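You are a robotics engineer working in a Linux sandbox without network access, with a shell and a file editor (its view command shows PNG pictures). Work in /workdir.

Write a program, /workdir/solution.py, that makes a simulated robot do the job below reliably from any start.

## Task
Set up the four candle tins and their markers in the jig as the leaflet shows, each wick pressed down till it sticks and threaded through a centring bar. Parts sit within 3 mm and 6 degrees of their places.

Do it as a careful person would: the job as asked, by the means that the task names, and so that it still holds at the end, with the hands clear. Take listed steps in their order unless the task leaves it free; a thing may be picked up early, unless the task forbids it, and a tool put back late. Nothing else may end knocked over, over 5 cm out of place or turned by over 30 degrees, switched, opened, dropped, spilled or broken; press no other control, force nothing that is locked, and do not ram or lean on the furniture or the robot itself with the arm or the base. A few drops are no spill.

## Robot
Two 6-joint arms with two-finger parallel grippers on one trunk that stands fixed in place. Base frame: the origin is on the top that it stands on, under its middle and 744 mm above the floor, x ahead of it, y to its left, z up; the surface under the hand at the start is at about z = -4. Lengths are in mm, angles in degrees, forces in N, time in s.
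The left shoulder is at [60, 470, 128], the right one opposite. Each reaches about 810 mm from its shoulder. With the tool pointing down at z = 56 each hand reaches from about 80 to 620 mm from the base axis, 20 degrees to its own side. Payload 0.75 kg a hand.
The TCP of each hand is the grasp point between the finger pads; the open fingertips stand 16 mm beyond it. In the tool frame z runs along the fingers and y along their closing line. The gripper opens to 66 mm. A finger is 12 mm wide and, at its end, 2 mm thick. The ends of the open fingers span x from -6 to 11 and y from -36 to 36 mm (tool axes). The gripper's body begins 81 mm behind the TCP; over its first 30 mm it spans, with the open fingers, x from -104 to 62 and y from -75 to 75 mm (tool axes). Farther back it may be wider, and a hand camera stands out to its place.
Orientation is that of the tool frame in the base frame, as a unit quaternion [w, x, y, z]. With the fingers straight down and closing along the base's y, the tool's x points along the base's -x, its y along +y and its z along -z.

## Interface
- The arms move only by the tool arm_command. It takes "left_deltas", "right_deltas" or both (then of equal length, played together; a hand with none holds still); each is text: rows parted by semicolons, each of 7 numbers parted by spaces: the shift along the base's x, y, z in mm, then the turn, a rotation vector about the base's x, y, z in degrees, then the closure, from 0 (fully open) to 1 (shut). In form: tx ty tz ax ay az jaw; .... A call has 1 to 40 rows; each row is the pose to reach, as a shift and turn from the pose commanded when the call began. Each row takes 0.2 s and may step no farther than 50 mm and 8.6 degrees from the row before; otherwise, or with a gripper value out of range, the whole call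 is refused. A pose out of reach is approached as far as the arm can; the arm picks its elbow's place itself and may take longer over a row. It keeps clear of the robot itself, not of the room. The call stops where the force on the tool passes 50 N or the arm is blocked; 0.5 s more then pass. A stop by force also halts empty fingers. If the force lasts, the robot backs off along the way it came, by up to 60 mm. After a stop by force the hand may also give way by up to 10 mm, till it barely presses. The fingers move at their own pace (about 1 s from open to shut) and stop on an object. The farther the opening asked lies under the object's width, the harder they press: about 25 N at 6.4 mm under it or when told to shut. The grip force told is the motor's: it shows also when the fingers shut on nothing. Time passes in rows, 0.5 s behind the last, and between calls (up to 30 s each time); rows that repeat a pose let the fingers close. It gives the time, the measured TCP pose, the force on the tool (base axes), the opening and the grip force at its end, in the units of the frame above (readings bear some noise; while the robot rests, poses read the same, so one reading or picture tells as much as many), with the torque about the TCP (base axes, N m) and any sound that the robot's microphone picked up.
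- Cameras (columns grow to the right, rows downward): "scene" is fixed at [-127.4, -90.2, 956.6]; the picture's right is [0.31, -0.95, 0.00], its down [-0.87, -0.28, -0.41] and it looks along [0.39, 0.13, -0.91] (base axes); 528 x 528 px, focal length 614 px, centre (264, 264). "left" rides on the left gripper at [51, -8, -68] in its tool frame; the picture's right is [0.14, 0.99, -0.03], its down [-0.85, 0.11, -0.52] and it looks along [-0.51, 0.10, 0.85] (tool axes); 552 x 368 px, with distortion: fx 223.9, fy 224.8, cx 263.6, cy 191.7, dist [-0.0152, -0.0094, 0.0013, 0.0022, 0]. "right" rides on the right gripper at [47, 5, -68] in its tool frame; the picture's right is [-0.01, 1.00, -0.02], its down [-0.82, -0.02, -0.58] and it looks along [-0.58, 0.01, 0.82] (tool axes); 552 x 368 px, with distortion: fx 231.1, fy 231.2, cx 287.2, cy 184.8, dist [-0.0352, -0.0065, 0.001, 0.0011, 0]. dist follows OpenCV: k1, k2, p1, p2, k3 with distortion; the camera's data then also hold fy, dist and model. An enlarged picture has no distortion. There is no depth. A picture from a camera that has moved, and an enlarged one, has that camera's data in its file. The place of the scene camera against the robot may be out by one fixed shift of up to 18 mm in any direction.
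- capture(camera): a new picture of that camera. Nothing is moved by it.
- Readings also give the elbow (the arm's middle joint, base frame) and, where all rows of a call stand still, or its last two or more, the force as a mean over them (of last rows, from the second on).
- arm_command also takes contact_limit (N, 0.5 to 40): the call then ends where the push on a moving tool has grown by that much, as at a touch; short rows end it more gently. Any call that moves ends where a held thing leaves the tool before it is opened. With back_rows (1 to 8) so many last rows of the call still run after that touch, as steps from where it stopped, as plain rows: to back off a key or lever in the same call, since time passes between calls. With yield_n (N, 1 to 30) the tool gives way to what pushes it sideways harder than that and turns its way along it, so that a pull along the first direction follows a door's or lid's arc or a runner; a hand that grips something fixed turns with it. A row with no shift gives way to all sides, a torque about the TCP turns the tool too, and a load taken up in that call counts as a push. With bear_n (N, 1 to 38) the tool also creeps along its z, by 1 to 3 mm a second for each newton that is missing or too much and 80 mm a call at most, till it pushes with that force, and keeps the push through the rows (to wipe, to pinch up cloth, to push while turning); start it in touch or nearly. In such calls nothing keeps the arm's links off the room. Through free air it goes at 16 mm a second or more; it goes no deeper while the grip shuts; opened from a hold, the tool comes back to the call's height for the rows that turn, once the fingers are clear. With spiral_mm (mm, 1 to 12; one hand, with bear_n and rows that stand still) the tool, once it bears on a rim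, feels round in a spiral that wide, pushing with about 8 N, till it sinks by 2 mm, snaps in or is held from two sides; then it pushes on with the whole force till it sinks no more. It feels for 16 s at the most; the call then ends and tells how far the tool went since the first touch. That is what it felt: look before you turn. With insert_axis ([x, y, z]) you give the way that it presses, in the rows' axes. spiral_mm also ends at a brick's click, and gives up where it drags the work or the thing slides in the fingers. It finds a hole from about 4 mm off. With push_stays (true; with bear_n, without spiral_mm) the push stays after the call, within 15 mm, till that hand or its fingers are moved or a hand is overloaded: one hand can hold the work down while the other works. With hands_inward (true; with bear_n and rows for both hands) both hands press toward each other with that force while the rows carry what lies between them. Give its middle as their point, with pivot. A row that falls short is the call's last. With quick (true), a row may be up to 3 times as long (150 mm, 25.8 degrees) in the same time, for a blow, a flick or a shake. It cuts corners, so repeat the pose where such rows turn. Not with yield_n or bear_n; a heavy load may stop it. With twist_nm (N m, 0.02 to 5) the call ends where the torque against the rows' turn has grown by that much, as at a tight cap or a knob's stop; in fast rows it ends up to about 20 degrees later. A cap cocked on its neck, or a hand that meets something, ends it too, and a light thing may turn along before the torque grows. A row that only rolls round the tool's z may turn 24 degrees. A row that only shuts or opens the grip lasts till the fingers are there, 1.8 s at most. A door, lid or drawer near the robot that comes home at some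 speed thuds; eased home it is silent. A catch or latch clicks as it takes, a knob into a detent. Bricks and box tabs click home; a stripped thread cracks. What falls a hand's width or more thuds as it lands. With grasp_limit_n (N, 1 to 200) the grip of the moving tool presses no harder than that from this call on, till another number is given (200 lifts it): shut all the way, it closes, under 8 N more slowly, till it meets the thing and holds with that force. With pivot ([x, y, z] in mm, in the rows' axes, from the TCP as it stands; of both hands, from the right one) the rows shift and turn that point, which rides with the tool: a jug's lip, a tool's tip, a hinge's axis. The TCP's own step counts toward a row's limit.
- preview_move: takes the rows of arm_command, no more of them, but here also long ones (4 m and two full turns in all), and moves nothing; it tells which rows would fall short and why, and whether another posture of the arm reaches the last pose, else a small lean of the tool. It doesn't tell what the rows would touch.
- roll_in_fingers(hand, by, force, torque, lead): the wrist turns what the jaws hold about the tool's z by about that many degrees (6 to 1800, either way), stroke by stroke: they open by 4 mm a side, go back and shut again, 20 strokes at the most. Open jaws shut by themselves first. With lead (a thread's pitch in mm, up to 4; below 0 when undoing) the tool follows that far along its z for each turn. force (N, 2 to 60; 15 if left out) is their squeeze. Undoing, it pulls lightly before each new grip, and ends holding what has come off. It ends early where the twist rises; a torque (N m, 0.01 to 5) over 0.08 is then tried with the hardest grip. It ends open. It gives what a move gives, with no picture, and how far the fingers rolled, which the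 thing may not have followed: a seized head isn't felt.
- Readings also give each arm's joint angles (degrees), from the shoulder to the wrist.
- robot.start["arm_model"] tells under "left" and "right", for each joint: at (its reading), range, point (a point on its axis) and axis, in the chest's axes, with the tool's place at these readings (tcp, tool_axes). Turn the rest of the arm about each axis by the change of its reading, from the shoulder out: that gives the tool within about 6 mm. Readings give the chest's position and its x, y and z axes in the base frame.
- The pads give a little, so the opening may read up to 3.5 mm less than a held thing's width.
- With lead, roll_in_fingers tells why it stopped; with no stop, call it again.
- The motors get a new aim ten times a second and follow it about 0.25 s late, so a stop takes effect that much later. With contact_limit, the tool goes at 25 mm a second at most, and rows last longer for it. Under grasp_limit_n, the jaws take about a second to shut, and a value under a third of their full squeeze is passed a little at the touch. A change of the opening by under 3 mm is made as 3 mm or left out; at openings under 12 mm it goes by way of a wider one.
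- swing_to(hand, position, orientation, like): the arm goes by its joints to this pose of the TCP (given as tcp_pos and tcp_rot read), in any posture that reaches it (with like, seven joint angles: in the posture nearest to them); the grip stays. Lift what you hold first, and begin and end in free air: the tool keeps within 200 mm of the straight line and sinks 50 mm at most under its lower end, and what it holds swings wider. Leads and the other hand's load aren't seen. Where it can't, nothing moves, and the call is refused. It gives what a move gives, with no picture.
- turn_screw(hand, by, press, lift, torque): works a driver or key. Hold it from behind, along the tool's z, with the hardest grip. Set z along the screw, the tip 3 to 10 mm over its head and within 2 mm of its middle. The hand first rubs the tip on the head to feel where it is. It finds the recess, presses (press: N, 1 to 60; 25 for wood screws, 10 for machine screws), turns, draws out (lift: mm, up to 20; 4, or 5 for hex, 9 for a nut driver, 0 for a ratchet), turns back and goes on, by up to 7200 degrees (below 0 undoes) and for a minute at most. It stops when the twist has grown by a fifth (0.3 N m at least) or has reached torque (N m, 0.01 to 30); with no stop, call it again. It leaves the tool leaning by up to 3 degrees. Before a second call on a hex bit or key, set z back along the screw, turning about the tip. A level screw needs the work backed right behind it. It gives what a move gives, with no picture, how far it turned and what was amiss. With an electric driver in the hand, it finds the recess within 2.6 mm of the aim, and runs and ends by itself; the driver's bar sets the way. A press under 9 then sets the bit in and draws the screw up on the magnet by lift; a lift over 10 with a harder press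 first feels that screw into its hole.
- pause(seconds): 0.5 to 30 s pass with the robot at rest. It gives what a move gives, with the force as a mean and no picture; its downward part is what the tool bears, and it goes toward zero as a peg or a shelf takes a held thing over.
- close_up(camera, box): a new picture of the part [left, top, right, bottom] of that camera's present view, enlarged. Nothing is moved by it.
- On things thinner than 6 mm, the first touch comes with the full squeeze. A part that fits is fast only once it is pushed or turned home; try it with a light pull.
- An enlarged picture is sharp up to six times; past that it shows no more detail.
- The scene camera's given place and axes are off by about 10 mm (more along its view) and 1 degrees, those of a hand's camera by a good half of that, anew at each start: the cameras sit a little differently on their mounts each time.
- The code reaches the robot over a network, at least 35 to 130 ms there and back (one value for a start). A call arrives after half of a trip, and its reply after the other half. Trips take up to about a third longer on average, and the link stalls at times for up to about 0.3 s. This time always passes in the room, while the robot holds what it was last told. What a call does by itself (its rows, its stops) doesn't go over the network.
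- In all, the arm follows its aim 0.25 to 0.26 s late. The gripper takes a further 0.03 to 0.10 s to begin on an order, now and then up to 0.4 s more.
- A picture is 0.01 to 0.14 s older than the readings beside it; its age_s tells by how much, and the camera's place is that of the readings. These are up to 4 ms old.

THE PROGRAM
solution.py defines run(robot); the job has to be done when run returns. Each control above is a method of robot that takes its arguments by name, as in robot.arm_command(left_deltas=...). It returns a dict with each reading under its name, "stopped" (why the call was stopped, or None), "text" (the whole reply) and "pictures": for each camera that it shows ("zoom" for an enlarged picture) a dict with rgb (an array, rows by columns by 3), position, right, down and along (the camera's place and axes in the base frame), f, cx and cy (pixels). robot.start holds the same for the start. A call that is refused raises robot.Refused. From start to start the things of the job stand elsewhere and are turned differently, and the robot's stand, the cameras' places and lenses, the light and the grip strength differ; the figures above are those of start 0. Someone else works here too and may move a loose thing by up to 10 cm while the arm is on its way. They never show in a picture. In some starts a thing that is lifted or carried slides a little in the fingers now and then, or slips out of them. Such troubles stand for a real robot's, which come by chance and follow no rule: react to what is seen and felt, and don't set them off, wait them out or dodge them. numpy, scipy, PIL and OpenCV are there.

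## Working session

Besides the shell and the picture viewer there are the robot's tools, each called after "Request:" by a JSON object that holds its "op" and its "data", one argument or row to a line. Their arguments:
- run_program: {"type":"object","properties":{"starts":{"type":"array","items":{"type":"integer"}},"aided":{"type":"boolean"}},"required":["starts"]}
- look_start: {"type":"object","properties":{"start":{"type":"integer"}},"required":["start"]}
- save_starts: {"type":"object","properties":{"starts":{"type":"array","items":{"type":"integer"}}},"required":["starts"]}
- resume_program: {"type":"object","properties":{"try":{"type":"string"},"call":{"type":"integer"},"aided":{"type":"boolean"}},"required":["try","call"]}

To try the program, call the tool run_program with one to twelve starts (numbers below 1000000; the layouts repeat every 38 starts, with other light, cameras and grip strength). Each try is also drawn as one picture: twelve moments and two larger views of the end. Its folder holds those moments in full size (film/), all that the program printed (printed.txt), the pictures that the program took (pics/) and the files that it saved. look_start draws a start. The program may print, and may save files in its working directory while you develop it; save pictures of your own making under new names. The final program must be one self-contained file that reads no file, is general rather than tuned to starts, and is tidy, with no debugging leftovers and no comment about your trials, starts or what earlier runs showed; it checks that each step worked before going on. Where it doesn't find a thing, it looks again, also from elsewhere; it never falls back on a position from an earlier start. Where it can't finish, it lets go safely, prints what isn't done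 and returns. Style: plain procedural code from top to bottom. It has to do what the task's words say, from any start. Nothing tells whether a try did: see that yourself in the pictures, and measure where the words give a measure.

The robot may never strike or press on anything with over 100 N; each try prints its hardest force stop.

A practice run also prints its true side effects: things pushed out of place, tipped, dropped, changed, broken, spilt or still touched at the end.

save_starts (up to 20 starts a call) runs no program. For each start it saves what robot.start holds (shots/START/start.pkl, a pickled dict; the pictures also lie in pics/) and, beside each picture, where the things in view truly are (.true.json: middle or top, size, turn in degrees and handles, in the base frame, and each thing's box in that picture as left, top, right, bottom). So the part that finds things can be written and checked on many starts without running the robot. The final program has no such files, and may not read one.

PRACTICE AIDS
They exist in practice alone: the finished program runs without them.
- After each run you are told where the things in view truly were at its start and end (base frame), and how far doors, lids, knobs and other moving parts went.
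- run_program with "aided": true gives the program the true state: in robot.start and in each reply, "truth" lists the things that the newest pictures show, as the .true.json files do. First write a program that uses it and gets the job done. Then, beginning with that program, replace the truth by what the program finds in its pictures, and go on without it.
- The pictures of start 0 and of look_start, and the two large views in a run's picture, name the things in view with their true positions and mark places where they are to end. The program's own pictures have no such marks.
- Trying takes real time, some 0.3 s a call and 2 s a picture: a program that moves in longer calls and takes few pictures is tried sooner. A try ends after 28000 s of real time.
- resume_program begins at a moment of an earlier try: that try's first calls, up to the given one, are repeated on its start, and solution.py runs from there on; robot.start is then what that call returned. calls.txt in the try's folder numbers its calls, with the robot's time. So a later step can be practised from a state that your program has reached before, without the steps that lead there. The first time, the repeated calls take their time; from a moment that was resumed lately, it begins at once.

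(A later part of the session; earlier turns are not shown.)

View /tmp/m.png

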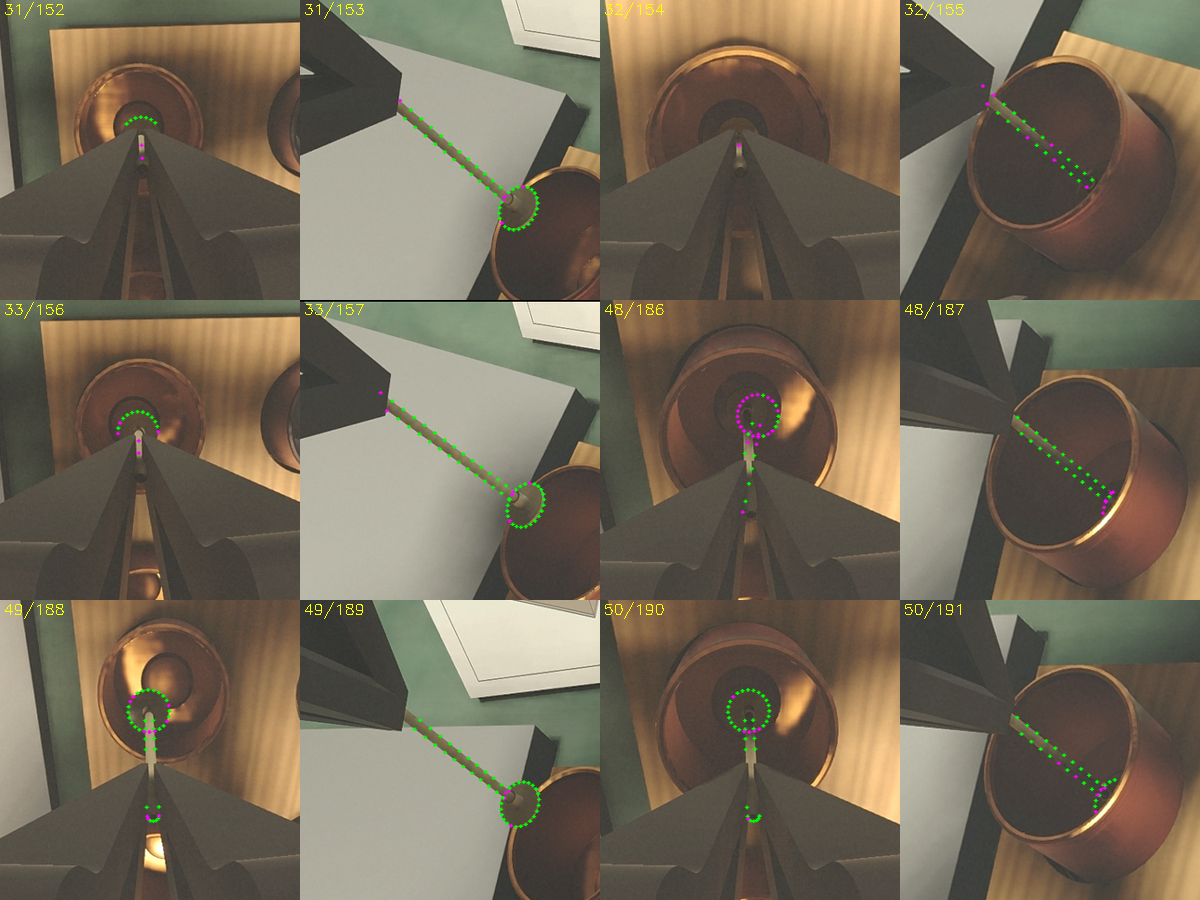

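```bash
cd /workdir && wc -l src/*.py && cat src/10_geometry.py src/20_arm.py src/30_camera.py src/35_solids.py
```

```text
   72 src/10_geometry.py
  183 src/20_arm.py
   47 src/30_camera.py
  125 src/35_solids.py
  142 src/40_shapes.py
  142 src/50_fit.py
   82 src/60_travel.py
  123 src/70_calib.py
  178 src/75_find.py
  114 src/80_plan.py
  154 src/85_handle.py
   94 src/90_job.py
 1456 total
import cv2
import numpy as np
from numpy.linalg import inv, norm
from scipy.ndimage import gaussian_filter, maximum_filter
from scipy.optimize import least_squares
from scipy.spatial import ConvexHull
from scipy.spatial.transform import Rotation

# Lengths are in mm and angles in degrees. Poses are 4 x 4 matrices, often stacked.
HANDS = ("left", "right")
SIDE = {"left": -1, "right": 1}
OTHER = {"left": "right", "right": "left"}
UP = np.array([0.0, 0.0, 1.0])
ARMS = {}    # for each hand: joint readings, motor aims, grip and calibration
WORLD = {}   # the robot, and what has been found out about the table and the things on it


# ---------------------------------------------------------------- geometry

def shift(x=0.0, y=0.0, z=0.0):
    place = np.stack(np.broadcast_arrays(x, y, z), -1)
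    pose = np.tile(np.eye(4), place.shape[:-1] + (1, 1))
    pose[..., :3, 3] = place
    return pose


def turn(axis, angle):
    angle = np.radians(angle)
    i, j = {"x": (1, 2), "y": (2, 0), "z": (0, 1)}[axis]
    pose = np.tile(np.eye(4), np.shape(angle) + (1, 1))
    pose[..., i, i] = pose[..., j, j] = np.cos(angle)
    pose[..., j, i] = np.sin(angle)
    pose[..., i, j] = -np.sin(angle)
    return pose


def to_pose(vector):
    """The pose of a shift and a rotation vector."""
    pose = shift(*vector.T[:3])
    pose[..., :3, :3] = Rotation.from_rotvec(vector[..., 3:], degrees=True).as_matrix()
    return pose


def to_vector(pose):
    return np.concatenate([pose[..., :3, 3], Rotation.from_matrix(pose[..., :3, :3]).as_rotvec(degrees=True)], -1)


def carry(pose, points):
    """Points of a pose's own frame, in the frame that the pose is given in."""
    points = np.asarray(points, float)
    if points.ndim == 1:
        return pose[..., :3, :3] @ points + pose[..., :3, 3]
    return points @ np.swapaxes(pose[..., :3, :3], -1, -2) + pose[..., None, :3, 3]


def unit(vectors):
    return vectors / (norm(vectors, axis=-1, keepdims=True) + 1e-9)


def angle_between(a, b):
    return np.degrees(np.arccos(np.clip(np.sum(unit(a) * unit(b), -1), -1, 1)))


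def heading(vector):
    return np.degrees(np.arctan2(vector[..., 1], vector[..., 0]))


def pointing(yaw, pitch=0.0, roll=0.0):
    """A tool orientation: fingers down, leaning by pitch toward yaw, the camera looking that way."""
    return turn("z", yaw) @ turn("x", roll) @ turn("y", 180 - np.asarray(pitch))


# ---------------------------------------------------------------- the arms

UPPER_ARM, FOREARM, HAND, ELBOW_KINK = 305.85, 300.0, 199.8, 11.227
JOINT_LOW = np.array([-120, -55, 24, -140, 14, -168])
JOINT_HIGH = np.array([120, 66, 158, 140, 121, 168])
SAG = np.array([0, 0.16, 0.16, 0.4, 0.43, 0])             # degrees for each N m of weight
PLAY = np.array([0.34, 0.12, 0.32, 0.14, 0.12, 0.31])     # degrees that friction holds a joint back
PLAY_PER_LOAD = np.array([0, 0.089, 0.038, 0, 0.06, 0])


def links(joints):
    """The frames at shoulder, elbow, wrist (before and after its bend) and TCP, from the shoulder."""
    q = np.moveaxis(np.asarray(joints), -1, 0)
    shoulder = turn("z", q[0]) @ turn("y", q[1] + ELBOW_KINK)
    elbow = shoulder @ shift(z=UPPER_ARM) @ turn("y", q[2] - ELBOW_KINK)
    wrist = elbow @ shift(z=FOREARM) @ turn("z", q[3])
    palm = wrist @ turn("y", q[4]) @ turn("z", q[5])
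    return shoulder, elbow, wrist, palm, palm @ shift(z=HAND)


def joint_axes(joints):
    """A point on each joint's axis, and its direction."""
    shoulder, elbow, wrist, palm, _ = links(joints)
    points = np.array([frame[:3, 3] for frame in (shoulder, shoulder, elbow, wrist, wrist, wrist)])
    return points, np.array([[0, 0, 1], shoulder[:3, 1], elbow[:3, 1], elbow[:3, 2], wrist[:3, 1], palm[:3, 2]])


def levers(joints, point):
    """How far a point on the hand goes for a degree of each joint (6 x 3)."""
    points, axes = joint_axes(joints)
    return np.radians(np.cross(axes, point - points))


def weight_torque(joints):
    _, elbow, _, palm, _ = links(joints)
    masses = ((2, 0.8, elbow[:3, 3] * 0.67), (3, 0.75, carry(elbow, [0, 0, 165])), (6, 0.8, carry(palm, [-15, 0, 95])))
    return sum(np.degrees(levers(joints, centre)[:, 2]) * -9.81e-3 * mass * (np.arange(6) < count)
               for count, mass, centre in masses)


def tool_pose(hand, joints=None):
    """Where the tool truly is at these joint readings."""
    arm = ARMS[hand]
    return arm["base"] @ links((arm["joints"] if joints is None else joints) + arm["offsets"])[-1]


def joints_for(hand, tool):
    """The joint readings that put the tool there. Out of reach, the elbow comes out straight."""
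    arm = ARMS[hand]
    tool = inv(arm["base"]) @ tool
    wrist = carry(tool, [0, 0, -HAND])
    bend = np.arccos(np.clip((np.sum(wrist ** 2, -1) - UPPER_ARM ** 2 - FOREARM ** 2) / (2 * UPPER_ARM * FOREARM), -1, 1))
    lean = angle_between(wrist, UP)
    lean = lean - np.degrees(np.arctan2(FOREARM * np.sin(bend), UPPER_ARM + FOREARM * np.cos(bend)))
    bend = np.degrees(bend)
    rest = turn("y", -lean - bend) @ turn("z", -heading(wrist)) @ tool
    return np.stack([heading(wrist), lean - ELBOW_KINK, bend + ELBOW_KINK, heading(rest[..., :3, 2]),
                     np.degrees(np.arccos(np.clip(rest[..., 2, 2], -1, 1))),
                     heading(rest[..., 2, :2] * [-1, 1])], -1) - arm["offsets"]


def joint_margin(joints):
    return np.minimum(joints - JOINT_LOW, JOINT_HIGH - joints).min(-1)


def take_readings(reply):
    """Keeps the joint readings, made finer by the TCP reading, and the openings, and listens for a wick's pad."""
    WORLD["stuck"] |= "snap" in reply["text"]
    for hand, arm in ARMS.items():
        joints = np.delete(reply[hand + "_joint angles"], 2) * arm["signs"]
        tcp = links(joints)[-1][:3, 3]
        lever = levers(joints, tcp)
        miss = np.array(reply[hand + "_tcp_pos"]) - arm["shoulder"] - tcp
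        arm["joints"] = joints + lever @ np.linalg.solve(lever.T @ lever + 10 * np.eye(3), miss)
        arm["width"] = reply[hand + "_width"]


def aim_for(hand, joints, way):
    """The motor aims that bring the joints there against weight and friction, moving the given way."""
    load = weight_torque(joints)
    return joints - SAG * load + way * (PLAY + PLAY_PER_LOAD * abs(load)) + ARMS[hand]["bias"]


def anchor(hand):
    """Commands the present pose outright, since rows count from a command that can't be read."""
    arm, robot = ARMS[hand], WORLD["robot"]
    arm["aim"] = aim_for(hand, arm["joints"], 0)
    tool = links(arm["aim"])[-1]
    try:
        take_readings(robot.swing_to(
            hand=hand, position=(tool[:3, 3] + arm["shoulder"]).tolist(),
            orientation=np.roll(Rotation.from_matrix(tool[:3, :3]).as_quat(), 1).tolist(),
            like=np.insert(arm["aim"] * arm["signs"], 2, 0).tolist()))
        arm["anchored"] = True
    except robot.Refused:
        arm["anchored"] = False


def send(hand, aims, **options):
    """Plays a list of motor aims. False if the robot broke the move off."""
    arm = ARMS[hand]
    steps = [arm["aim"]]
    for aim in aims:
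        step = to_vector(inv(links(steps[-1])[-1]) @ links(aim)[-1])
        count = int(max(norm(step[:3]) / 46, norm(step[3:]) / 8.2)) + 1
        steps.extend(np.linspace(steps[-1], aim, count + 1)[1:])
    for first in range(1, len(steps), 40):
        origin = links(steps[first - 1])[-1]
        rows = [np.r_[tool[:3, 3] - origin[:3, 3], to_vector(tool @ inv(origin))[3:], arm["jaw"]]
                for tool in links(steps[first:first + 40])[-1]]
        text = "; ".join(" ".join(f"{value:.3f}" for value in row) for row in rows)
        reply = WORLD["robot"].arm_command(**{hand + "_deltas": text}, **options)
        take_readings(reply)
        if reply["stopped"] or "out of reach" in reply["text"]:
            anchor(hand)
            return False
    arm["aim"] = steps[-1]
    return True


def follow(hand, path, rest=0, learn=True):
    """Moves through a list of joint readings and stays at the last for some rows."""
    arm = ARMS[hand]
    start = arm["joints"]
    ways = np.clip(np.diff([start, *path], axis=0) / 0.03, -1, 1)
    aims = [aim_for(hand, joints, way) for joints, way in zip(path, ways)]
    if not send(hand, aims + aims[-1:] * rest):
        return False
    if learn:
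        arm["bias"] = arm["bias"] + 0.15 * np.clip(path[-1] - arm["joints"], -0.4, 0.4) * abs(ways[-1])
    return True


def timed(hand, corners, pace):
    """A joint path through the corners, one entry a row, that starts and ends gently."""
    fine = np.concatenate([np.linspace(a, b, 20) for a, b in zip(corners, corners[1:])])
    tools = tool_pose(hand, fine)
    turns = Rotation.from_matrix(tools[:, :3, :3])
    rows = np.maximum(norm(np.diff(tools[:, :3, 3], axis=0), axis=1) / pace,
                      np.degrees((turns[1:] * turns[:-1].inv()).magnitude()) / 7.2)
    rows = np.r_[0, np.cumsum(rows + 1e-6)]
    count = int(rows[-1] + 1.2 * min(rows[-1], 1)) + 1
    speed = np.minimum(1, 0.35 * np.minimum(np.arange(count) + 1.5, np.arange(count, 0, -1)))
    moments = np.cumsum(speed) / speed.sum() * rows[-1]
    return list(np.stack([np.interp(moments, rows, column) for column in fine.T], -1))


def glide(hand, tool, pace=12.0, learn=True):
    """Moves the TCP in a straight line."""
    start = tool_pose(hand)
    step = to_vector(inv(start) @ tool)
    corners = joints_for(hand, np.array([start @ to_pose(step * part) for part in np.linspace(0, 1, 6)]))
    if joint_margin(corners).min() < -5:
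        return False
    return follow(hand, timed(hand, corners, pace), learn=learn)


def set_grip(hand, opening, **options):
    """Opens or shuts the fingers, with the aims in the middle of the joints' play so that the arm stays."""
    arm = ARMS[hand]
    arm["jaw"] = float(np.clip(1 - opening / 66, 0, 1))
    rows = 3 + int(abs(arm["width"] - opening) / 12)
    return send(hand, [aim_for(hand, arm["joints"], 0)] * rows, **options)


def wake(robot):
    WORLD.clear()
    WORLD.update(robot=robot, scale=0.96, table=-4.0, stuck=False, dice=np.random.default_rng(0),
                 things=[dict(kind="unseen", sort="unseen", pose=shift())])
    for hand in HANDS:
        shoulder = np.array(robot.start["arm_model"][hand]["point"][1]) + np.round(robot.start["chest position"])
        sign = SIDE[hand]
        ARMS[hand] = dict(shoulder=shoulder, signs=np.array([sign, 1, 1, sign, 1, sign]), base=shift(*shoulder),
                          offsets=np.zeros(6), lens_error=np.eye(4), bias=np.zeros(6), jaw=0.0, held=None)
    take_readings(robot.start)
    for hand, arm in ARMS.items():
        picture = robot.start["pictures"][hand]
        arm["mount"] = inv(tool_pose(hand)) @ given_pose(picture)
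        arm["lens"] = dict(f=picture["f"], centre=np.array([picture["cx"], picture["cy"]]),
                           size=np.array(picture["rgb"].shape[1::-1]))
        anchor(hand)


# ---------------------------------------------------------------- pictures

def given_pose(picture):
    pose = shift(*picture["position"])
    pose[:3, :3] = Rotation.from_matrix(np.c_[picture["right"], picture["down"], picture["along"]]).as_matrix()
    return pose


def camera_pose(hand, tool):
    return tool @ ARMS[hand]["mount"] @ ARMS[hand]["lens_error"]


def project(view, points):
    seen = carry(inv(view["pose"]), points)
    return seen[..., :2] / np.maximum(seen[..., 2:], 1) * view["f"] + view["centre"]


def inside(view, pixels, border=2):
    return ((pixels >= border) & (pixels <= view["size"] - 1 - border)).all(-1)


def sample(image, pixels):
    """The image's values at an array of pixel positions."""
    flat = np.float32(pixels).reshape(-1, 2)
    padded = np.pad(flat, ((0, 1000 - len(flat) % 1000), (0, 0))).reshape(-1, 1000, 2)
    values = cv2.remap(image, padded, None, cv2.INTER_LINEAR, borderMode=cv2.BORDER_REPLICATE)
    return values.reshape((-1,) + image.shape[2:])[:len(flat)].reshape(pixels.shape[:-1] + image.shape[2:])


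def shoot(hand, points, margin):
    """An enlarged picture of the points, with a margin in mm round them, and the camera's true pose."""
    arm = ARMS[hand]
    tool = tool_pose(hand)
    whole = dict(arm["lens"], pose=camera_pose(hand, tool))
    points = np.reshape(points, (-1, 3))
    pixels = np.clip(project(whole, points), 0, whole["size"])
    half = np.ptp(pixels, axis=0) / 2 + margin * whole["f"] / max(carry(inv(whole["pose"]), points)[:, 2].mean(), 40)
    half = whole["size"] * np.clip((half / whole["size"]).max(), 1 / 12, 1 / 2)
    middle = np.clip((pixels.min(0) + pixels.max(0)) / 2, half, whole["size"] - half)
    box = np.r_[middle - half, middle + half].round().astype(int).tolist()
    picture = WORLD["robot"].close_up(camera=hand, box=box)["pictures"]["zoom"]
    mount = inv(shift(*arm["shoulder"]) @ links(arm["joints"])[-1]) @ given_pose(picture)
    return dict(rgb=np.float32(picture["rgb"]), f=picture["f"], centre=np.array([picture["cx"], picture["cy"]]) - 0.5,
                size=np.array(picture["rgb"].shape[1::-1]), pose=tool @ mount @ arm["lens_error"],
                joints=arm["joints"], mount=mount, screens=finger_solids(tool, arm["width"]) + other_arm_solids(hand))


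# ---------------------------------------------------------------- convex solids, for clearance and sight

def solid(*corners):
    """The convex hull of groups of corners, with planes that bound it from many sides."""
    corners = np.concatenate(corners)
    hull = ConvexHull(corners)
    fan = turn("z", np.arange(16) * 22.5)[:, :3, 0]
    normals = np.concatenate([hull.equations[:, :3]] + [np.roll(fan, count, 1) for count in range(3)])
    normals = np.unique(normals.round(3) + 0.0, axis=0)
    middle = (corners.min(0) + corners.max(0)) / 2
    return dict(corners=corners[hull.vertices], normals=normals, reach=(corners @ normals.T).max(0),
                middle=middle, radius=norm(corners - middle, axis=1).max())


def box(xs, ys, zs):
    return np.stack(np.meshgrid(xs, ys, zs), -1).reshape(-1, 3) * 1.0


def lathe(*profile):
    """Corners round the z axis, from pairs of radius and height."""
    return np.concatenate([carry(turn("z", np.arange(16) * 22.5), [radius, 0, z]) for radius, z in profile])


def beyond(body, points):
    """How far the points lie outside each plane of a solid."""
    return points @ body["normals"].T - body["reach"]


def gaps(movers, obstacles, most=40.0):
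    """The least distance between two lists of placed solids, for each pose of the first list."""
    least = np.full(len(movers[0][1]), most)
    middles = np.array([carry(poses, body["middle"]) for body, poses in movers])
    radii = np.array([[body["radius"]] for body, _ in movers])
    for other, place in obstacles:
        near = norm(middles - carry(place, other["middle"]), axis=2) - radii - other["radius"] < least
        near &= least > -5
        near[near] = beyond(other, carry(inv(place), middles[near])).max(1) < (least + radii)[near]
        for (body, poses), chosen in zip(movers, near):
            if chosen.any():
                relative = inv(place) @ poses[chosen]
                gap = np.maximum(beyond(other, carry(relative, body["corners"])).min(1).max(1),
                                 beyond(body, carry(inv(relative), other["corners"])).min(1).max(1))
                least[chosen] = np.minimum(least[chosen], gap)
    return least


def hidden(eyes, points, obstacles):
    """Which of the lines from eyes to points pass through a placed solid."""
    eyes, points = np.broadcast_arrays(eyes, points)
    rays, result = unit(points - eyes), np.zeros(len(points), bool)
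    for body, place in obstacles:
        offset = carry(place, body["middle"]) - eyes
        near = np.sum(offset ** 2, 1) - np.sum(offset * rays, 1) ** 2 < body["radius"] ** 2
        if near.any():
            start, end = beyond(body, carry(inv(place), [eyes[near], points[near]]))
            cut = start / np.where(start == end, 1e-9, start - end)
            result[near] |= np.where(start >= end, cut, 0).max(1) < np.where(start < end, cut, 1).min(1)
    return result


# The finger's y counts from its pad. Then come the fingers' rail, the camera, its bracket and the motor.
FINGER = solid(box((-1.5, 9), (0, 2.2), 16), box((-7.5, 12.5), (1.2, 9.5), 0), box((-22, 20), (4, 25), -33),
               box((-28, 29), (6, 27), -50), box((-21, 21), (7, 27), -81))
PALM = [solid(box((-24, 30), (-75, 75), (-81, -110)), box(-39, (-35, 35), (-81, -110))),
        solid(box((30, 66), (-22, 22), (-66, -102))),
        solid(box((-120, -40), (-28, 28), (-93, -142))),
        solid(box((-42, 30), (-38, 38), (-110, -235)))]
UPPER_ARM_BODY = solid(box((-35, 35), (-50, 50), 0), box((-90, 30), (-50, 50), 330))
FOREARM_BODY = solid(box((-28, 28), (-42, 42), (0, 320)))
ARM_FOOT = [solid(box((-228, 106), (-111, 111), (-20, 1))), solid(lathe((106, 0), (106, 10))),
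            solid(lathe((70, 0), (70, 85), (50, 175))), solid(box((-205, -70), (-60, 60), (0, 55)))]
POLE = [solid(lathe((56, -20), (56, 20), (30, 60))), solid(lathe((26, 0), (26, 900)))]
TABLE = solid(box((-300, 900), (-900, 900), (-100, 0)))


def finger_solids(tools, opening):
    return [(FINGER, tools @ np.diag([1, side, 1, 1]) @ shift(y=opening / 2)) for side in (1, -1)]


def arm_solids(hand, joints, opening):
    shoulder, elbow, _, _, tool = (ARMS[hand]["base"] @ frame for frame in links(joints + ARMS[hand]["offsets"]))
    return finger_solids(tool, opening) + [(body, tool) for body in PALM] + [(FOREARM_BODY, elbow), (UPPER_ARM_BODY, shoulder)]


def other_arm_solids(hand):
    return arm_solids(OTHER[hand], ARMS[OTHER[hand]]["joints"], ARMS[OTHER[hand]]["width"])


def thing_solids(kind, pose):
    key = "solids", kind, WORLD["scale"]
    if key not in WORLD:
        WORLD[key] = [solid(corners * scale_of(kind)) for corners in CORNERS[kind]]
    return [(body, pose) for body in WORLD[key]]


def standing_solids(*kinds):
    return [placed for thing in WORLD["things"] if not kinds or thing["kind"] in kinds
            for placed in thing_solids(thing["kind"], thing["pose"])]


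def fixed_solids():
    return ([(TABLE, shift(z=WORLD["table"]))] + [(body, shift()) for body in POLE]
            + [(body, shift(*arm["base"][:2, 3])) for arm in ARMS.values() for body in ARM_FOOT])


def surroundings(*without):
    """The solids that may be in a hand's way, or in the way of its sight."""
    solids = fixed_solids()
    for thing in WORLD["things"]:
        if not any(thing is other for other in without):
            solids += thing_solids("tin wall" if thing["kind"] == "tin" else thing["kind"], thing["pose"])
    return solids


def clearance(hand, joints, opening, held=None, without=None):
    """How far the fingers and their load keep from everything else in each posture. The rest needs more room."""
    movers, obstacles = arm_solids(hand, joints, opening), surroundings(without) + other_arm_solids(hand)
    load = thing_solids(held["kind"], movers[2][1] @ held["hold"]) if held else []
    least = np.minimum(gaps(movers[:2] + load, obstacles), gaps(movers[2:-1], obstacles, 46.0) - 6)
    for body, frames in movers[-2:]:
        own = [(part, inv(frames) @ poses) for part, poses in movers[2:5] + load]
        least = np.minimum(least, 3 * gaps(own, [(body, shift())], 20.0) - 15)
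    return least
```

```bash
cd /workdir && cat src/40_shapes.py src/50_fit.py src/60_travel.py
```

```text
# ---------------------------------------------------------------- the kit's shapes

# Sizes are those of a kit of scale 1; the scale of the kit at hand is measured.
# The jig's frame lies in the middle of its top, with x toward the marker holes.
JIG_HALF = np.array([115.0, 85.0])
JIG_HEIGHT, POCKET_RADIUS, POCKET_DEPTH, HOLE_RADIUS = 30.0, 28.1, 11.6, 5.1
POCKETS = [(x, y) for y in (45, -45) for x in (-70, 20)]
HOLES = [(88, 45), (88, -45)]
BOARD_HALF, BOARD_HEIGHT = np.array([95.0, 125.0]), 18.0
# A part's frame lies in its middle, with z up as it sits in the jig. Each kind is a list of convex pieces.
BAR_FOOT = np.r_[box((14.5, 21), (-6.5, 6.5), -8), box((14.5, 23.8), (-6.5, 6.5), -3)]
CORNERS = {
    "tin": [lathe((25, -21), (27.3, -19), (27.6, 21))],
    "tin wall": [carry(turn("z", angle + np.array([0, 22.5, 45])), box((26, 27.6), 0, (-21, 21))).reshape(-1, 3)
                 for angle in range(0, 360, 45)],
    "marker": [lathe((9.5, -7.5), (11, -6), (11, 14.3), (8, 18.5)), lathe((3, -18.5), (4.7, -16.5), (4.7, -7.5))],
    "wick": [lathe((1.4, -36.5), (1.4, 38)), lathe((7.5, -38), (7.5, -36.5))],
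    "bar": [np.r_[box((-36, 36), (-9, 9), -3), box((-36, 36), (-9, 9), 8)], BAR_FOOT, BAR_FOOT * [-1, 1, 1]],
    "jig": [box((-115, 115), (-85, 85), (-JIG_HEIGHT, 0))],
    "board": [box((-95, 95), (-125, 125), (-BOARD_HEIGHT, 0))],
    "leaflet": [np.r_[box((0, 193), (-210, 210), 0), box(141, (-210, 210), 265)]],
    "unseen": [box((-100, 600), (-500, 500), (0, 85)), np.r_[box((420, 700), (-280, 380), 0), box((560, 700), (-280, 380), 270)]],
}


def scale_of(kind):
    return 1.0 if kind in ("leaflet", "unseen") else WORLD["scale"]


def line_edge(start, end, outward, spacing=3.0):
    """An edge is an array of samples, each with place, direction and outward direction."""
    start, end = np.array(start, float), np.array(end, float)
    count = max(2, int(norm(end - start) / spacing))
    places = start + (end - start) * ((np.arange(count) + 0.5) / count)[:, None]
    return np.stack(np.broadcast_arrays(places, end - start, outward), 1)


def ring_edge(corners, spacing=3.0):
    corners = np.array(corners, float)
    return np.concatenate([line_edge(a, b, a + b - 2 * corners.mean(0), spacing)
                           for a, b in zip(corners, np.roll(corners, 1, 0))])


def rectangle(half, z=0.0):
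    return np.c_[np.array(half) * [[1, 1], [-1, 1], [-1, -1], [1, -1]], np.full(4, z)]


def circle_edge(centre, radius, count):
    frames = turn("z", np.arange(count) * 360 / count)[:, :3]
    return np.stack([centre + radius * frames[..., 0], frames[..., 1], frames[..., 0]], 1)


def jig_edges(eye):
    """The jig's edges as seen from the eye. Outward is from lit wood to the darker side."""
    edges = [ring_edge(rectangle(JIG_HALF), 4)]
    for centre in POCKETS + HOLES:
        rim = circle_edge([*centre, 0], *((POCKET_RADIUS, 48) if centre in POCKETS else (HOLE_RADIUS, 20)))
        rim = rim[np.sum((rim[:, 0] - eye) * rim[:, 2], 1) > 0.15 * eye[2]]
        edges.append(rim * [[1], [1], [-1]])
        if centre in POCKETS:
            floor = rim - [[0, 0, POCKET_DEPTH], [0, 0, 0], [0, 0, 0]]
            exits = floor[:, 0] + (eye - floor[:, 0]) * POCKET_DEPTH / (eye[2] + POCKET_DEPTH)
            edges.append(floor[norm(exits[:, :2] - centre, axis=1) < POCKET_RADIUS - 1.5])
    return np.concatenate(edges)


def flank_edges(eye, radius, low, high, spacing=3.0):
    """The two outlines of a cylinder round the z axis."""
    angle = np.degrees(np.arccos(radius / max(norm(eye[:2]), radius)))
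    ways = turn("z", heading(eye) + np.array([angle, -angle]))[:, :3, 0]
    spacing /= max(norm(unit(eye)[:2]), 0.1)
    return np.concatenate([line_edge(radius * way + [0, 0, low], radius * way + [0, 0, high], way, spacing) for way in ways])


def half_of(eye, circle, side):
    """The near (1) or the far (-1) half of a circle."""
    return circle[np.sum((eye - circle[:, 0]) * circle[:, 2], 1) * side > 0]


def end_edge(eye, radius, z, count, facing):
    """What shows of the circle that ends a cylinder, where that end faces up (1) or down (-1)."""
    edge = circle_edge([0, 0, z], radius, count)
    return edge if (eye[2] - z) * facing > 0 else half_of(eye, edge, 1)


def seen_through(eye, edge, radius, z):
    """Which samples of an edge are seen through a circle round the z axis."""
    rays = eye - edge[:, 0]
    part = (z - edge[:, 0, 2]) / (rays[:, 2] + 1e-9)
    return (part > 0) & (norm(edge[:, 0, :2] + rays[:, :2] * part[:, None], axis=1) < radius)


def tin_edges(eye):
    floor = np.r_[circle_edge([0, 0, -18.8], 26, 10), circle_edge([0, 0, -19.5], 12.4, 16)]
    face = circle_edge([0, 0, 20.8], 25.4, 40) if eye[2] > 0 else circle_edge([0, 0, -21], 25, 40)
    return np.r_[flank_edges(eye, 27.15, -19, 18), end_edge(eye, 27.4, 20.1, 48, 1), end_edge(eye, 27.15, -19, 48, -1),
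                 face, floor[seen_through(eye, floor, 24.5, 21)]]


def marker_edges(eye):
    peg = np.r_[flank_edges(eye, 4.7, -16.5, -8, 1.5), end_edge(eye, 3, -18.5, 8, -1)]
    shoulder = half_of(eye, circle_edge([0, 0, 14.3], 11, 28), -1)
    shoulder = shoulder[np.sum((eye - shoulder[:, 0]) * (shoulder[:, 2] + [0, 0, 0.72]), 1) > 0]
    return np.r_[flank_edges(eye, 11, -6, 14, 2), end_edge(eye, 8, 18.5, 24, 1), end_edge(eye, 11, -6, 32, -1),
                 shoulder, peg[~seen_through(eye, peg, 11.5, -6)]]


def wick_edges(eye):
    return np.r_[flank_edges(eye, 1.4, -31, 38), end_edge(eye, 7.5, -36.5, 24, 1), half_of(eye, circle_edge([0, 0, 37.7], 1.3, 12), -np.sign(eye[2] - 38))]


def block_edges(corners, spacing):
    """The twelve edges of a block, from the four corners of its bottom and the four of its top."""
    low, high = corners[[0, 1, 3, 2]], corners[[4, 5, 7, 6]]
    edges = np.concatenate([ring_edge(low, spacing), ring_edge(high, spacing)] + [line_edge(a, b, a, spacing) for a, b in zip(low, high)])
    edges[:, 2] = (edges[:, 0] - corners.mean(0)) / np.ptp(corners, axis=0)
    return edges


BAR_EDGES = np.concatenate([block_edges(corners, 3.5) for corners in CORNERS["bar"]])
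BAR_EDGES = BAR_EDGES[(BAR_EDGES[:, 0, 2] != -3) | (BAR_EDGES[:, 2, 2] < 0)]
BAR_PIECES = [(solid(corners), shift()) for corners in CORNERS["bar"]]


def bar_edges(eye):
    hole = circle_edge([0, 0, 8.01], 2.4, 10) if eye[2] > 0 else circle_edge([0, 0, -3.01], 5.8, 14)
    edges = np.r_[BAR_EDGES, hole] if abs(unit(eye)[2]) > 0.25 else BAR_EDGES
    return edges[~hidden(eye, edges[:, 0] + 0.2 * edges[:, 2], BAR_PIECES)]


def board_edges(eye):
    return ring_edge(rectangle(BOARD_HALF), 8)


def leaflet_edges(eye):
    return ring_edge([[0, -210, 1], [0, 210, 1], [141, 210, 265], [141, -210, 265]], 12)


EDGES = {"jig": jig_edges, "tin": tin_edges, "marker": marker_edges, "wick": wick_edges, "bar": bar_edges,
         "board": board_edges, "leaflet": leaflet_edges}


# ---------------------------------------------------------------- fitting shapes to edges

def slopes(view, red_only):
    """The picture's gradient: of the red of lit wood, or of whichever colour changes most."""
    if ("slopes", red_only) not in view:
        image = view["rgb"] / 120 if red_only else np.log(view["rgb"] + 14)
        image = cv2.GaussianBlur(image, (0, 0), 0.7 if red_only else 1.0)
        both = np.stack([cv2.Sobel(image, -1, 1, 0), cv2.Sobel(image, -1, 0, 1)], -1) / 8
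        channel = np.argmax(np.sum(both ** 2, -1), -1) * (not red_only)
        view["slopes", red_only] = np.take_along_axis(both, channel[..., None, None], 2)[:, :, 0]
    return view["slopes", red_only]


def screened(view, points, screens=()):
    """Which points the robot itself, or the solids in screens, hide from a view."""
    eye = view["pose"][:3, 3]
    return hidden(eye, points, view["screens"]) | hidden(eye, points + 3 * unit(eye - points), screens)


def seen_edges(kind, pose, view, screens):
    """The samples of a shape's edges that a view shows, past the fingers and the solids in screens.

    Gives their places and normals in the shape's frame, and the picture's step for a mm along each normal.
    """
    eye = carry(inv(pose), view["pose"][:3, 3])
    edges = EDGES[kind](eye / scale_of(kind)) * scale_of(kind)
    if screens is not None:
        places = carry(pose, edges[:, 0])
        edges = edges[inside(view, project(view, places), 4) & ~screened(view, places, screens)]
    points = edges[:, 0]
    normals = unit(np.cross(edges[:, 1], points - eye))
    normals *= np.where(np.sum(normals * edges[:, 2], 1) < 0, -1, 1)[:, None]
    return points, normals, np.diff(project(view, carry(pose, [points, points + 0.1 * normals])), axis=0)[0] * 10


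def match_edges(kind, pose, view, reach, screens):
    """Seeks the picture's edge across each sample of the shape's edges, up to reach mm away.

    Gives, in the shape's frame, the samples, their normals, how far off the edge lies (nan if none
    was found) and the size of a pixel there.
    """
    points, normals, across = seen_edges(kind, pose, view, screens)
    pixels = project(view, carry(pose, points))
    pixel = 1 / (norm(across, axis=1) + 1e-9)
    if len(points) == 0:
        return points, normals, pixel, pixel
    limit = np.clip(reach / pixel, 2, 60)[:, None]
    steps = np.arange(-np.ceil(limit.max()) - 1, np.ceil(limit.max()) + 1.5)
    slope = sample(slopes(view, kind == "jig"), pixels[:, None] + unit(across)[:, None] * steps[:, None])
    fall = -np.einsum("nsk,nk->ns", slope, unit(across))
    askew = abs(np.einsum("nsk,nk->ns", slope, unit(across)[:, ::-1] * [1, -1]))[:, 1:-1]
    fall = fall if kind == "jig" else abs(fall)
    before, here, after = fall[:, :-2], fall[:, 1:-1], fall[:, 2:]
    peaks = (here >= before) & (here > after) & (here > 2 * askew) & (here > (0.05 if kind == "jig" else 0.018))
    merit = peaks * np.sqrt(abs(here)) * np.maximum(1 - 0.6 * (steps[1:-1] / limit) ** 2, 0) * (abs(steps[1:-1]) <= limit)
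    best = np.arange(len(points)), merit.argmax(1)
    offset = steps[1:-1][best[1]] + 0.5 * (before - after)[best] / np.minimum((before - 2 * here + after)[best], -1e-9)
    return points, normals, np.where(merit[best] > 0, offset * pixel, np.nan), pixel


def fit(kind, pose, views, reaches, leeway=(50, 50, 50, 30, 30, 30), screens=()):
    """Moves a shape onto its edges in the views. Gives its pose and the share of its edges that were met.

    The leeway tells how far it may be off to begin with, along and about its own axes.
    """
    start, share = pose, 0.0
    prior = 1 / np.square(leeway)
    for reach in reaches:
        matches = [match_edges(kind, pose, view, reach, screens) for view in views]
        points, normals, offsets, pixel = map(np.concatenate, zip(*matches))
        found = np.isfinite(offsets)
        if found.sum() < 8:
            return pose, 0.0
        effect = np.c_[normals, np.radians(np.cross(points, normals))][found]
        offsets, grain = offsets[found], 0.5 * pixel[found] + (0.1 if kind == "jig" else 0.25)
        drift, step = to_vector(inv(start) @ pose), np.zeros(6)
        for width in (1.0, 0.6, 0.4, 0.25, 0.25):
            weights = (1 + ((offsets - effect @ step) / np.maximum(width * reach, grain)) ** 2) ** -2
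            weights = weights / np.maximum(2 * grain, 0.5 * reach) ** 2
            step = np.linalg.solve(effect.T @ (effect * weights[:, None]) + np.diag(prior),
                                   effect.T @ (weights * offsets) - prior * drift)
        pose = pose @ to_pose(step)
        share = np.sum(abs(offsets - effect @ step) < 1.4 * grain) / max(len(points), 20)
    return pose, share


def covered(view, screens=()):
    """Where the picture shows the hand's own fingers or one of the screens, or is at its border."""
    pixels = np.stack(np.meshgrid(*[np.arange(1.5, size, 4) for size in view["size"]]), -1)
    rays = np.c_[(pixels.reshape(-1, 2) - view["centre"]) / view["f"], np.ones(pixels.size // 2)]
    mask = np.uint8(screened(view, carry(view["pose"], 1000 * rays), screens)).reshape(pixels.shape[:2])
    mask = cv2.resize(cv2.dilate(mask, None), tuple(view["size"]), interpolation=cv2.INTER_NEAREST)
    return np.pad(mask[1:-1, 1:-1], 1, constant_values=1) > 0


def edge_distances(view):
    """For eight directions, how many quarter pixels away the nearest edge of that direction is. 255 is unknown."""
    if "distances" not in view:
        slope = slopes(view, False)
        grain = np.clip(cv2.medianBlur(np.uint8(np.minimum(norm(slope, axis=2), 0.2) * 1000), 41), 6, 22) / 1000
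        edges = cv2.Canny(*np.int16(np.moveaxis(slope, -1, 0) / grain * 100), 200, 350, L2gradient=True) > 0
        maps = [cv2.distanceTransform(np.uint8(~edges | ((heading(slope) - 22.5 * (way - 1)) % 180 > 45)), cv2.DIST_L2, 3)
                for way in range(8)]
        view["distances"] = np.uint8(np.where(covered(view), 255, np.minimum(np.array(maps), 63.5) * 4))
    return view["distances"]


def agreement(kind, pose, moves, views, tolerance, screens=None, stride=1):
    """For each small move of a shape, how many more of its edge samples lie near edges of the views than not."""
    total = np.zeros(len(moves))
    for view in views:
        if not inside(view, project(view, pose[:3, 3]), -250 if kind in ("board", "leaflet") else -40):
            continue
        points, _, across = (values[::stride] for values in seen_edges(kind, pose, view, screens))
        if len(points):
            worth = np.maximum(1 - (np.arange(256) / 4 / (1 + tolerance * norm(across, axis=1).mean())) ** 2, 0) - 0.45
            worth[255] = 0
            seen = np.tensordot(np.float32(inv(view["pose"]) @ pose @ moves)[:, :3], np.float32(np.insert(points, 3, 1, 1).T), 1)
            columns, rows = (np.clip(seen[:, axis] / np.maximum(seen[:, 2], 1) * view["f"] + float(view["centre"][axis] + 0.5),
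                                     0, float(view["size"][axis] - 1)).astype(np.int32) for axis in (0, 1))
            ways = np.round(heading(across) / 22.5).astype(int) % 8
            total += worth[edge_distances(view)[ways, rows, columns]].sum(1)
    return total


def track(kind, pose, views, leeway, screens=()):
    """Finds a shape near a pose, by trying ever smaller moves. Gives its pose and the share of its edges met."""
    leeway, start = np.array(leeway, float), pose
    for part in (1, 0.7, 0.5, 0.35, 0.25, 0.15):
        moves = to_pose(np.r_[np.zeros((1, 6)), WORLD["dice"].normal(0, 0.6 * part * leeway, (250, 6))])
        drift = np.sum((to_vector(inv(start) @ pose @ moves) / leeway) ** 2, 1)
        merit = agreement(kind, pose, moves, views, max(0.8, 0.9 * part * leeway[:3].max()), screens)
        pose = pose @ moves[np.argmax(merit - 0.3 * drift)]
    return fit(kind, pose, views, np.array([1.3, 1, 0.8]) * max(1, leeway[:3].max() / 6), leeway, screens)


def rough_matches(kind, views, poses, moves, tolerance):
    """Each of the poses after the move that suits the views best, the best of them first."""
    merits = np.array([agreement(kind, pose, moves, views, tolerance, stride=2) for pose in poses])
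    return (poses @ moves[merits.argmax(1)])[np.argsort(-merits.max(1))]


# ---------------------------------------------------------------- getting about, and looking

SAFE_HEIGHT = 125   # over the table; there the fingers pass over any part, even one that has been moved unseen


def route_cost(hand, corners):
    """The length of a joint path, with a surcharge where it passes close to things. Infinite if it's blocked."""
    arm = ARMS[hand]
    if joint_margin(np.array(corners[1:])).min() < -2:
        return np.inf
    path = np.concatenate([np.linspace(a, b, int(norm((b - a) * [3, 3, 3, 1.5, 1.5, 1]) / 6) + 2)
                           for a, b in zip(corners, corners[1:])])
    free = clearance(hand, path, arm["width"], arm["held"])
    tcps = tool_pose(hand, path)[:, :3, 3]
    needed = np.minimum(*(free[end] - 3 + 0.1 * np.maximum(norm(tcps - tcps[end], axis=1) - 60, 0) for end in (0, -1)))
    if (free < np.minimum(needed, 15)).any():
        return np.inf
    skimming = norm(np.diff(tcps[:, :2], axis=0), axis=1) @ (tcps[1:, 2] < WORLD["table"] + SAFE_HEIGHT)
    return len(path) + np.sum(np.maximum(32 - free, 0) ** 2) / 25 + skimming / 2


def travel(hand, tool, pace=38):
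    """Takes the tool to a pose by a free way. False if there is none, or if the move was broken off."""
    start, end = ARMS[hand]["joints"], joints_for(hand, tool)
    rises, falls = ([joints_for(hand, shift(z=z) @ pose) for z in (40, 80, 130)] for pose in (tool_pose(hand), tool))
    routes = [[start, end]]
    costs = [route_cost(hand, routes[0])]
    if costs[0] > norm((end - start) * [3, 3, 3, 1.5, 1.5, 1]) / 6 + 6:
        routes += [[start, via, end] for via in rises + falls] + [[start, a, b, end] for a in rises for b in falls]
        costs = [route_cost(hand, route) for route in routes]
    if np.isinf(min(costs)):
        vias = (start + end) / 2 + WORLD["dice"].normal([0, -15, 0, 0, 0, 0], [15, 15, 20, 15, 15, 30], (60, 6))
        routes = [[start, *rises[count % 4:][:1], via, *falls[count // 4 % 4:][:1], end] for count, via in enumerate(vias)]
        costs = [route_cost(hand, route) for route in routes]
    if np.isinf(min(costs)):
        return False
    route = routes[np.argmin(costs)]
    return follow(hand, [row for leg in zip(route, route[1:]) for row in timed(hand, leg, pace)], rest=1)


def viewpoints(hand, target, nearest, farthest, count):
    """Random postures, well clear of things, in which the hand's camera sees the target past the fingers."""
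    arm = ARMS[hand]
    low, high = [-170, -48, -22, -0.45, -0.3, nearest], [170, 18, 22, -0.28, 0.3, farthest]
    yaw, pitch, roll, up, side, distance = WORLD["dice"].uniform(low, high, (12 * count, 6)).T
    ahead = carry(arm["mount"], unit(np.c_[side, up, np.ones(len(up))]) * distance[:, None])
    joints = joints_for(hand, shift(*target) @ pointing(heading(target - arm["shoulder"]) + yaw, pitch, roll) @ shift(*-ahead.T))
    joints = joints[(joint_margin(joints) > 3) & (tool_pose(hand, joints)[:, 2, 3] > WORLD["table"] + SAFE_HEIGHT)][:count]
    return joints[clearance(hand, joints, 66) > 35]


def face(hand, target, earlier, distance, slant=33):
    """Brings the camera to see a place from a side other than that of the earlier views. False if there's no way."""
    joints = viewpoints(hand, target, 0.85 * distance, 1.35 * distance, 400)
    eyes = camera_pose(hand, tool_pose(hand, joints))[:, :3, 3]
    askew = abs(angle_between(eyes - target, UP) - slant)
    novelty = np.min([np.full(len(eyes), 48)] + [angle_between(eyes - target, v["pose"][:3, 3] - target) for v in earlier], 0)
    merit = novelty - 0.8 * np.maximum(askew - 7, 0) - 0.08 * norm(joints - ARMS[hand]["joints"], axis=1)
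    merit -= 40 * hidden(eyes, target + 45 * unit(eyes - target), surroundings() + other_arm_solids(hand))
    return any(travel(hand, tool_pose(hand, joints[index])) for index in np.argsort(-merit)[:4])


def nearer_hand(point):
    return min(HANDS, key=lambda hand: norm(point - ARMS[hand]["shoulder"]))


def park(hand):
    """Takes the hand aside, to where its camera watches the middle of the table."""
    tool = shift(240, -370 * SIDE[hand], 200) @ pointing(75 * SIDE[hand], 12)
    return norm(joints_for(hand, tool) - ARMS[hand]["joints"]) < 8 or travel(hand, tool)


def look_round(target, margin, count, distance=230):
    """Pictures of a place from several sides, by the nearer hand."""
    hand, views = nearer_hand(target), []
    park(OTHER[hand])
    for _ in range(count):
        if face(hand, target, views, distance):
            views.append(shoot(hand, target, margin))
    return views
```

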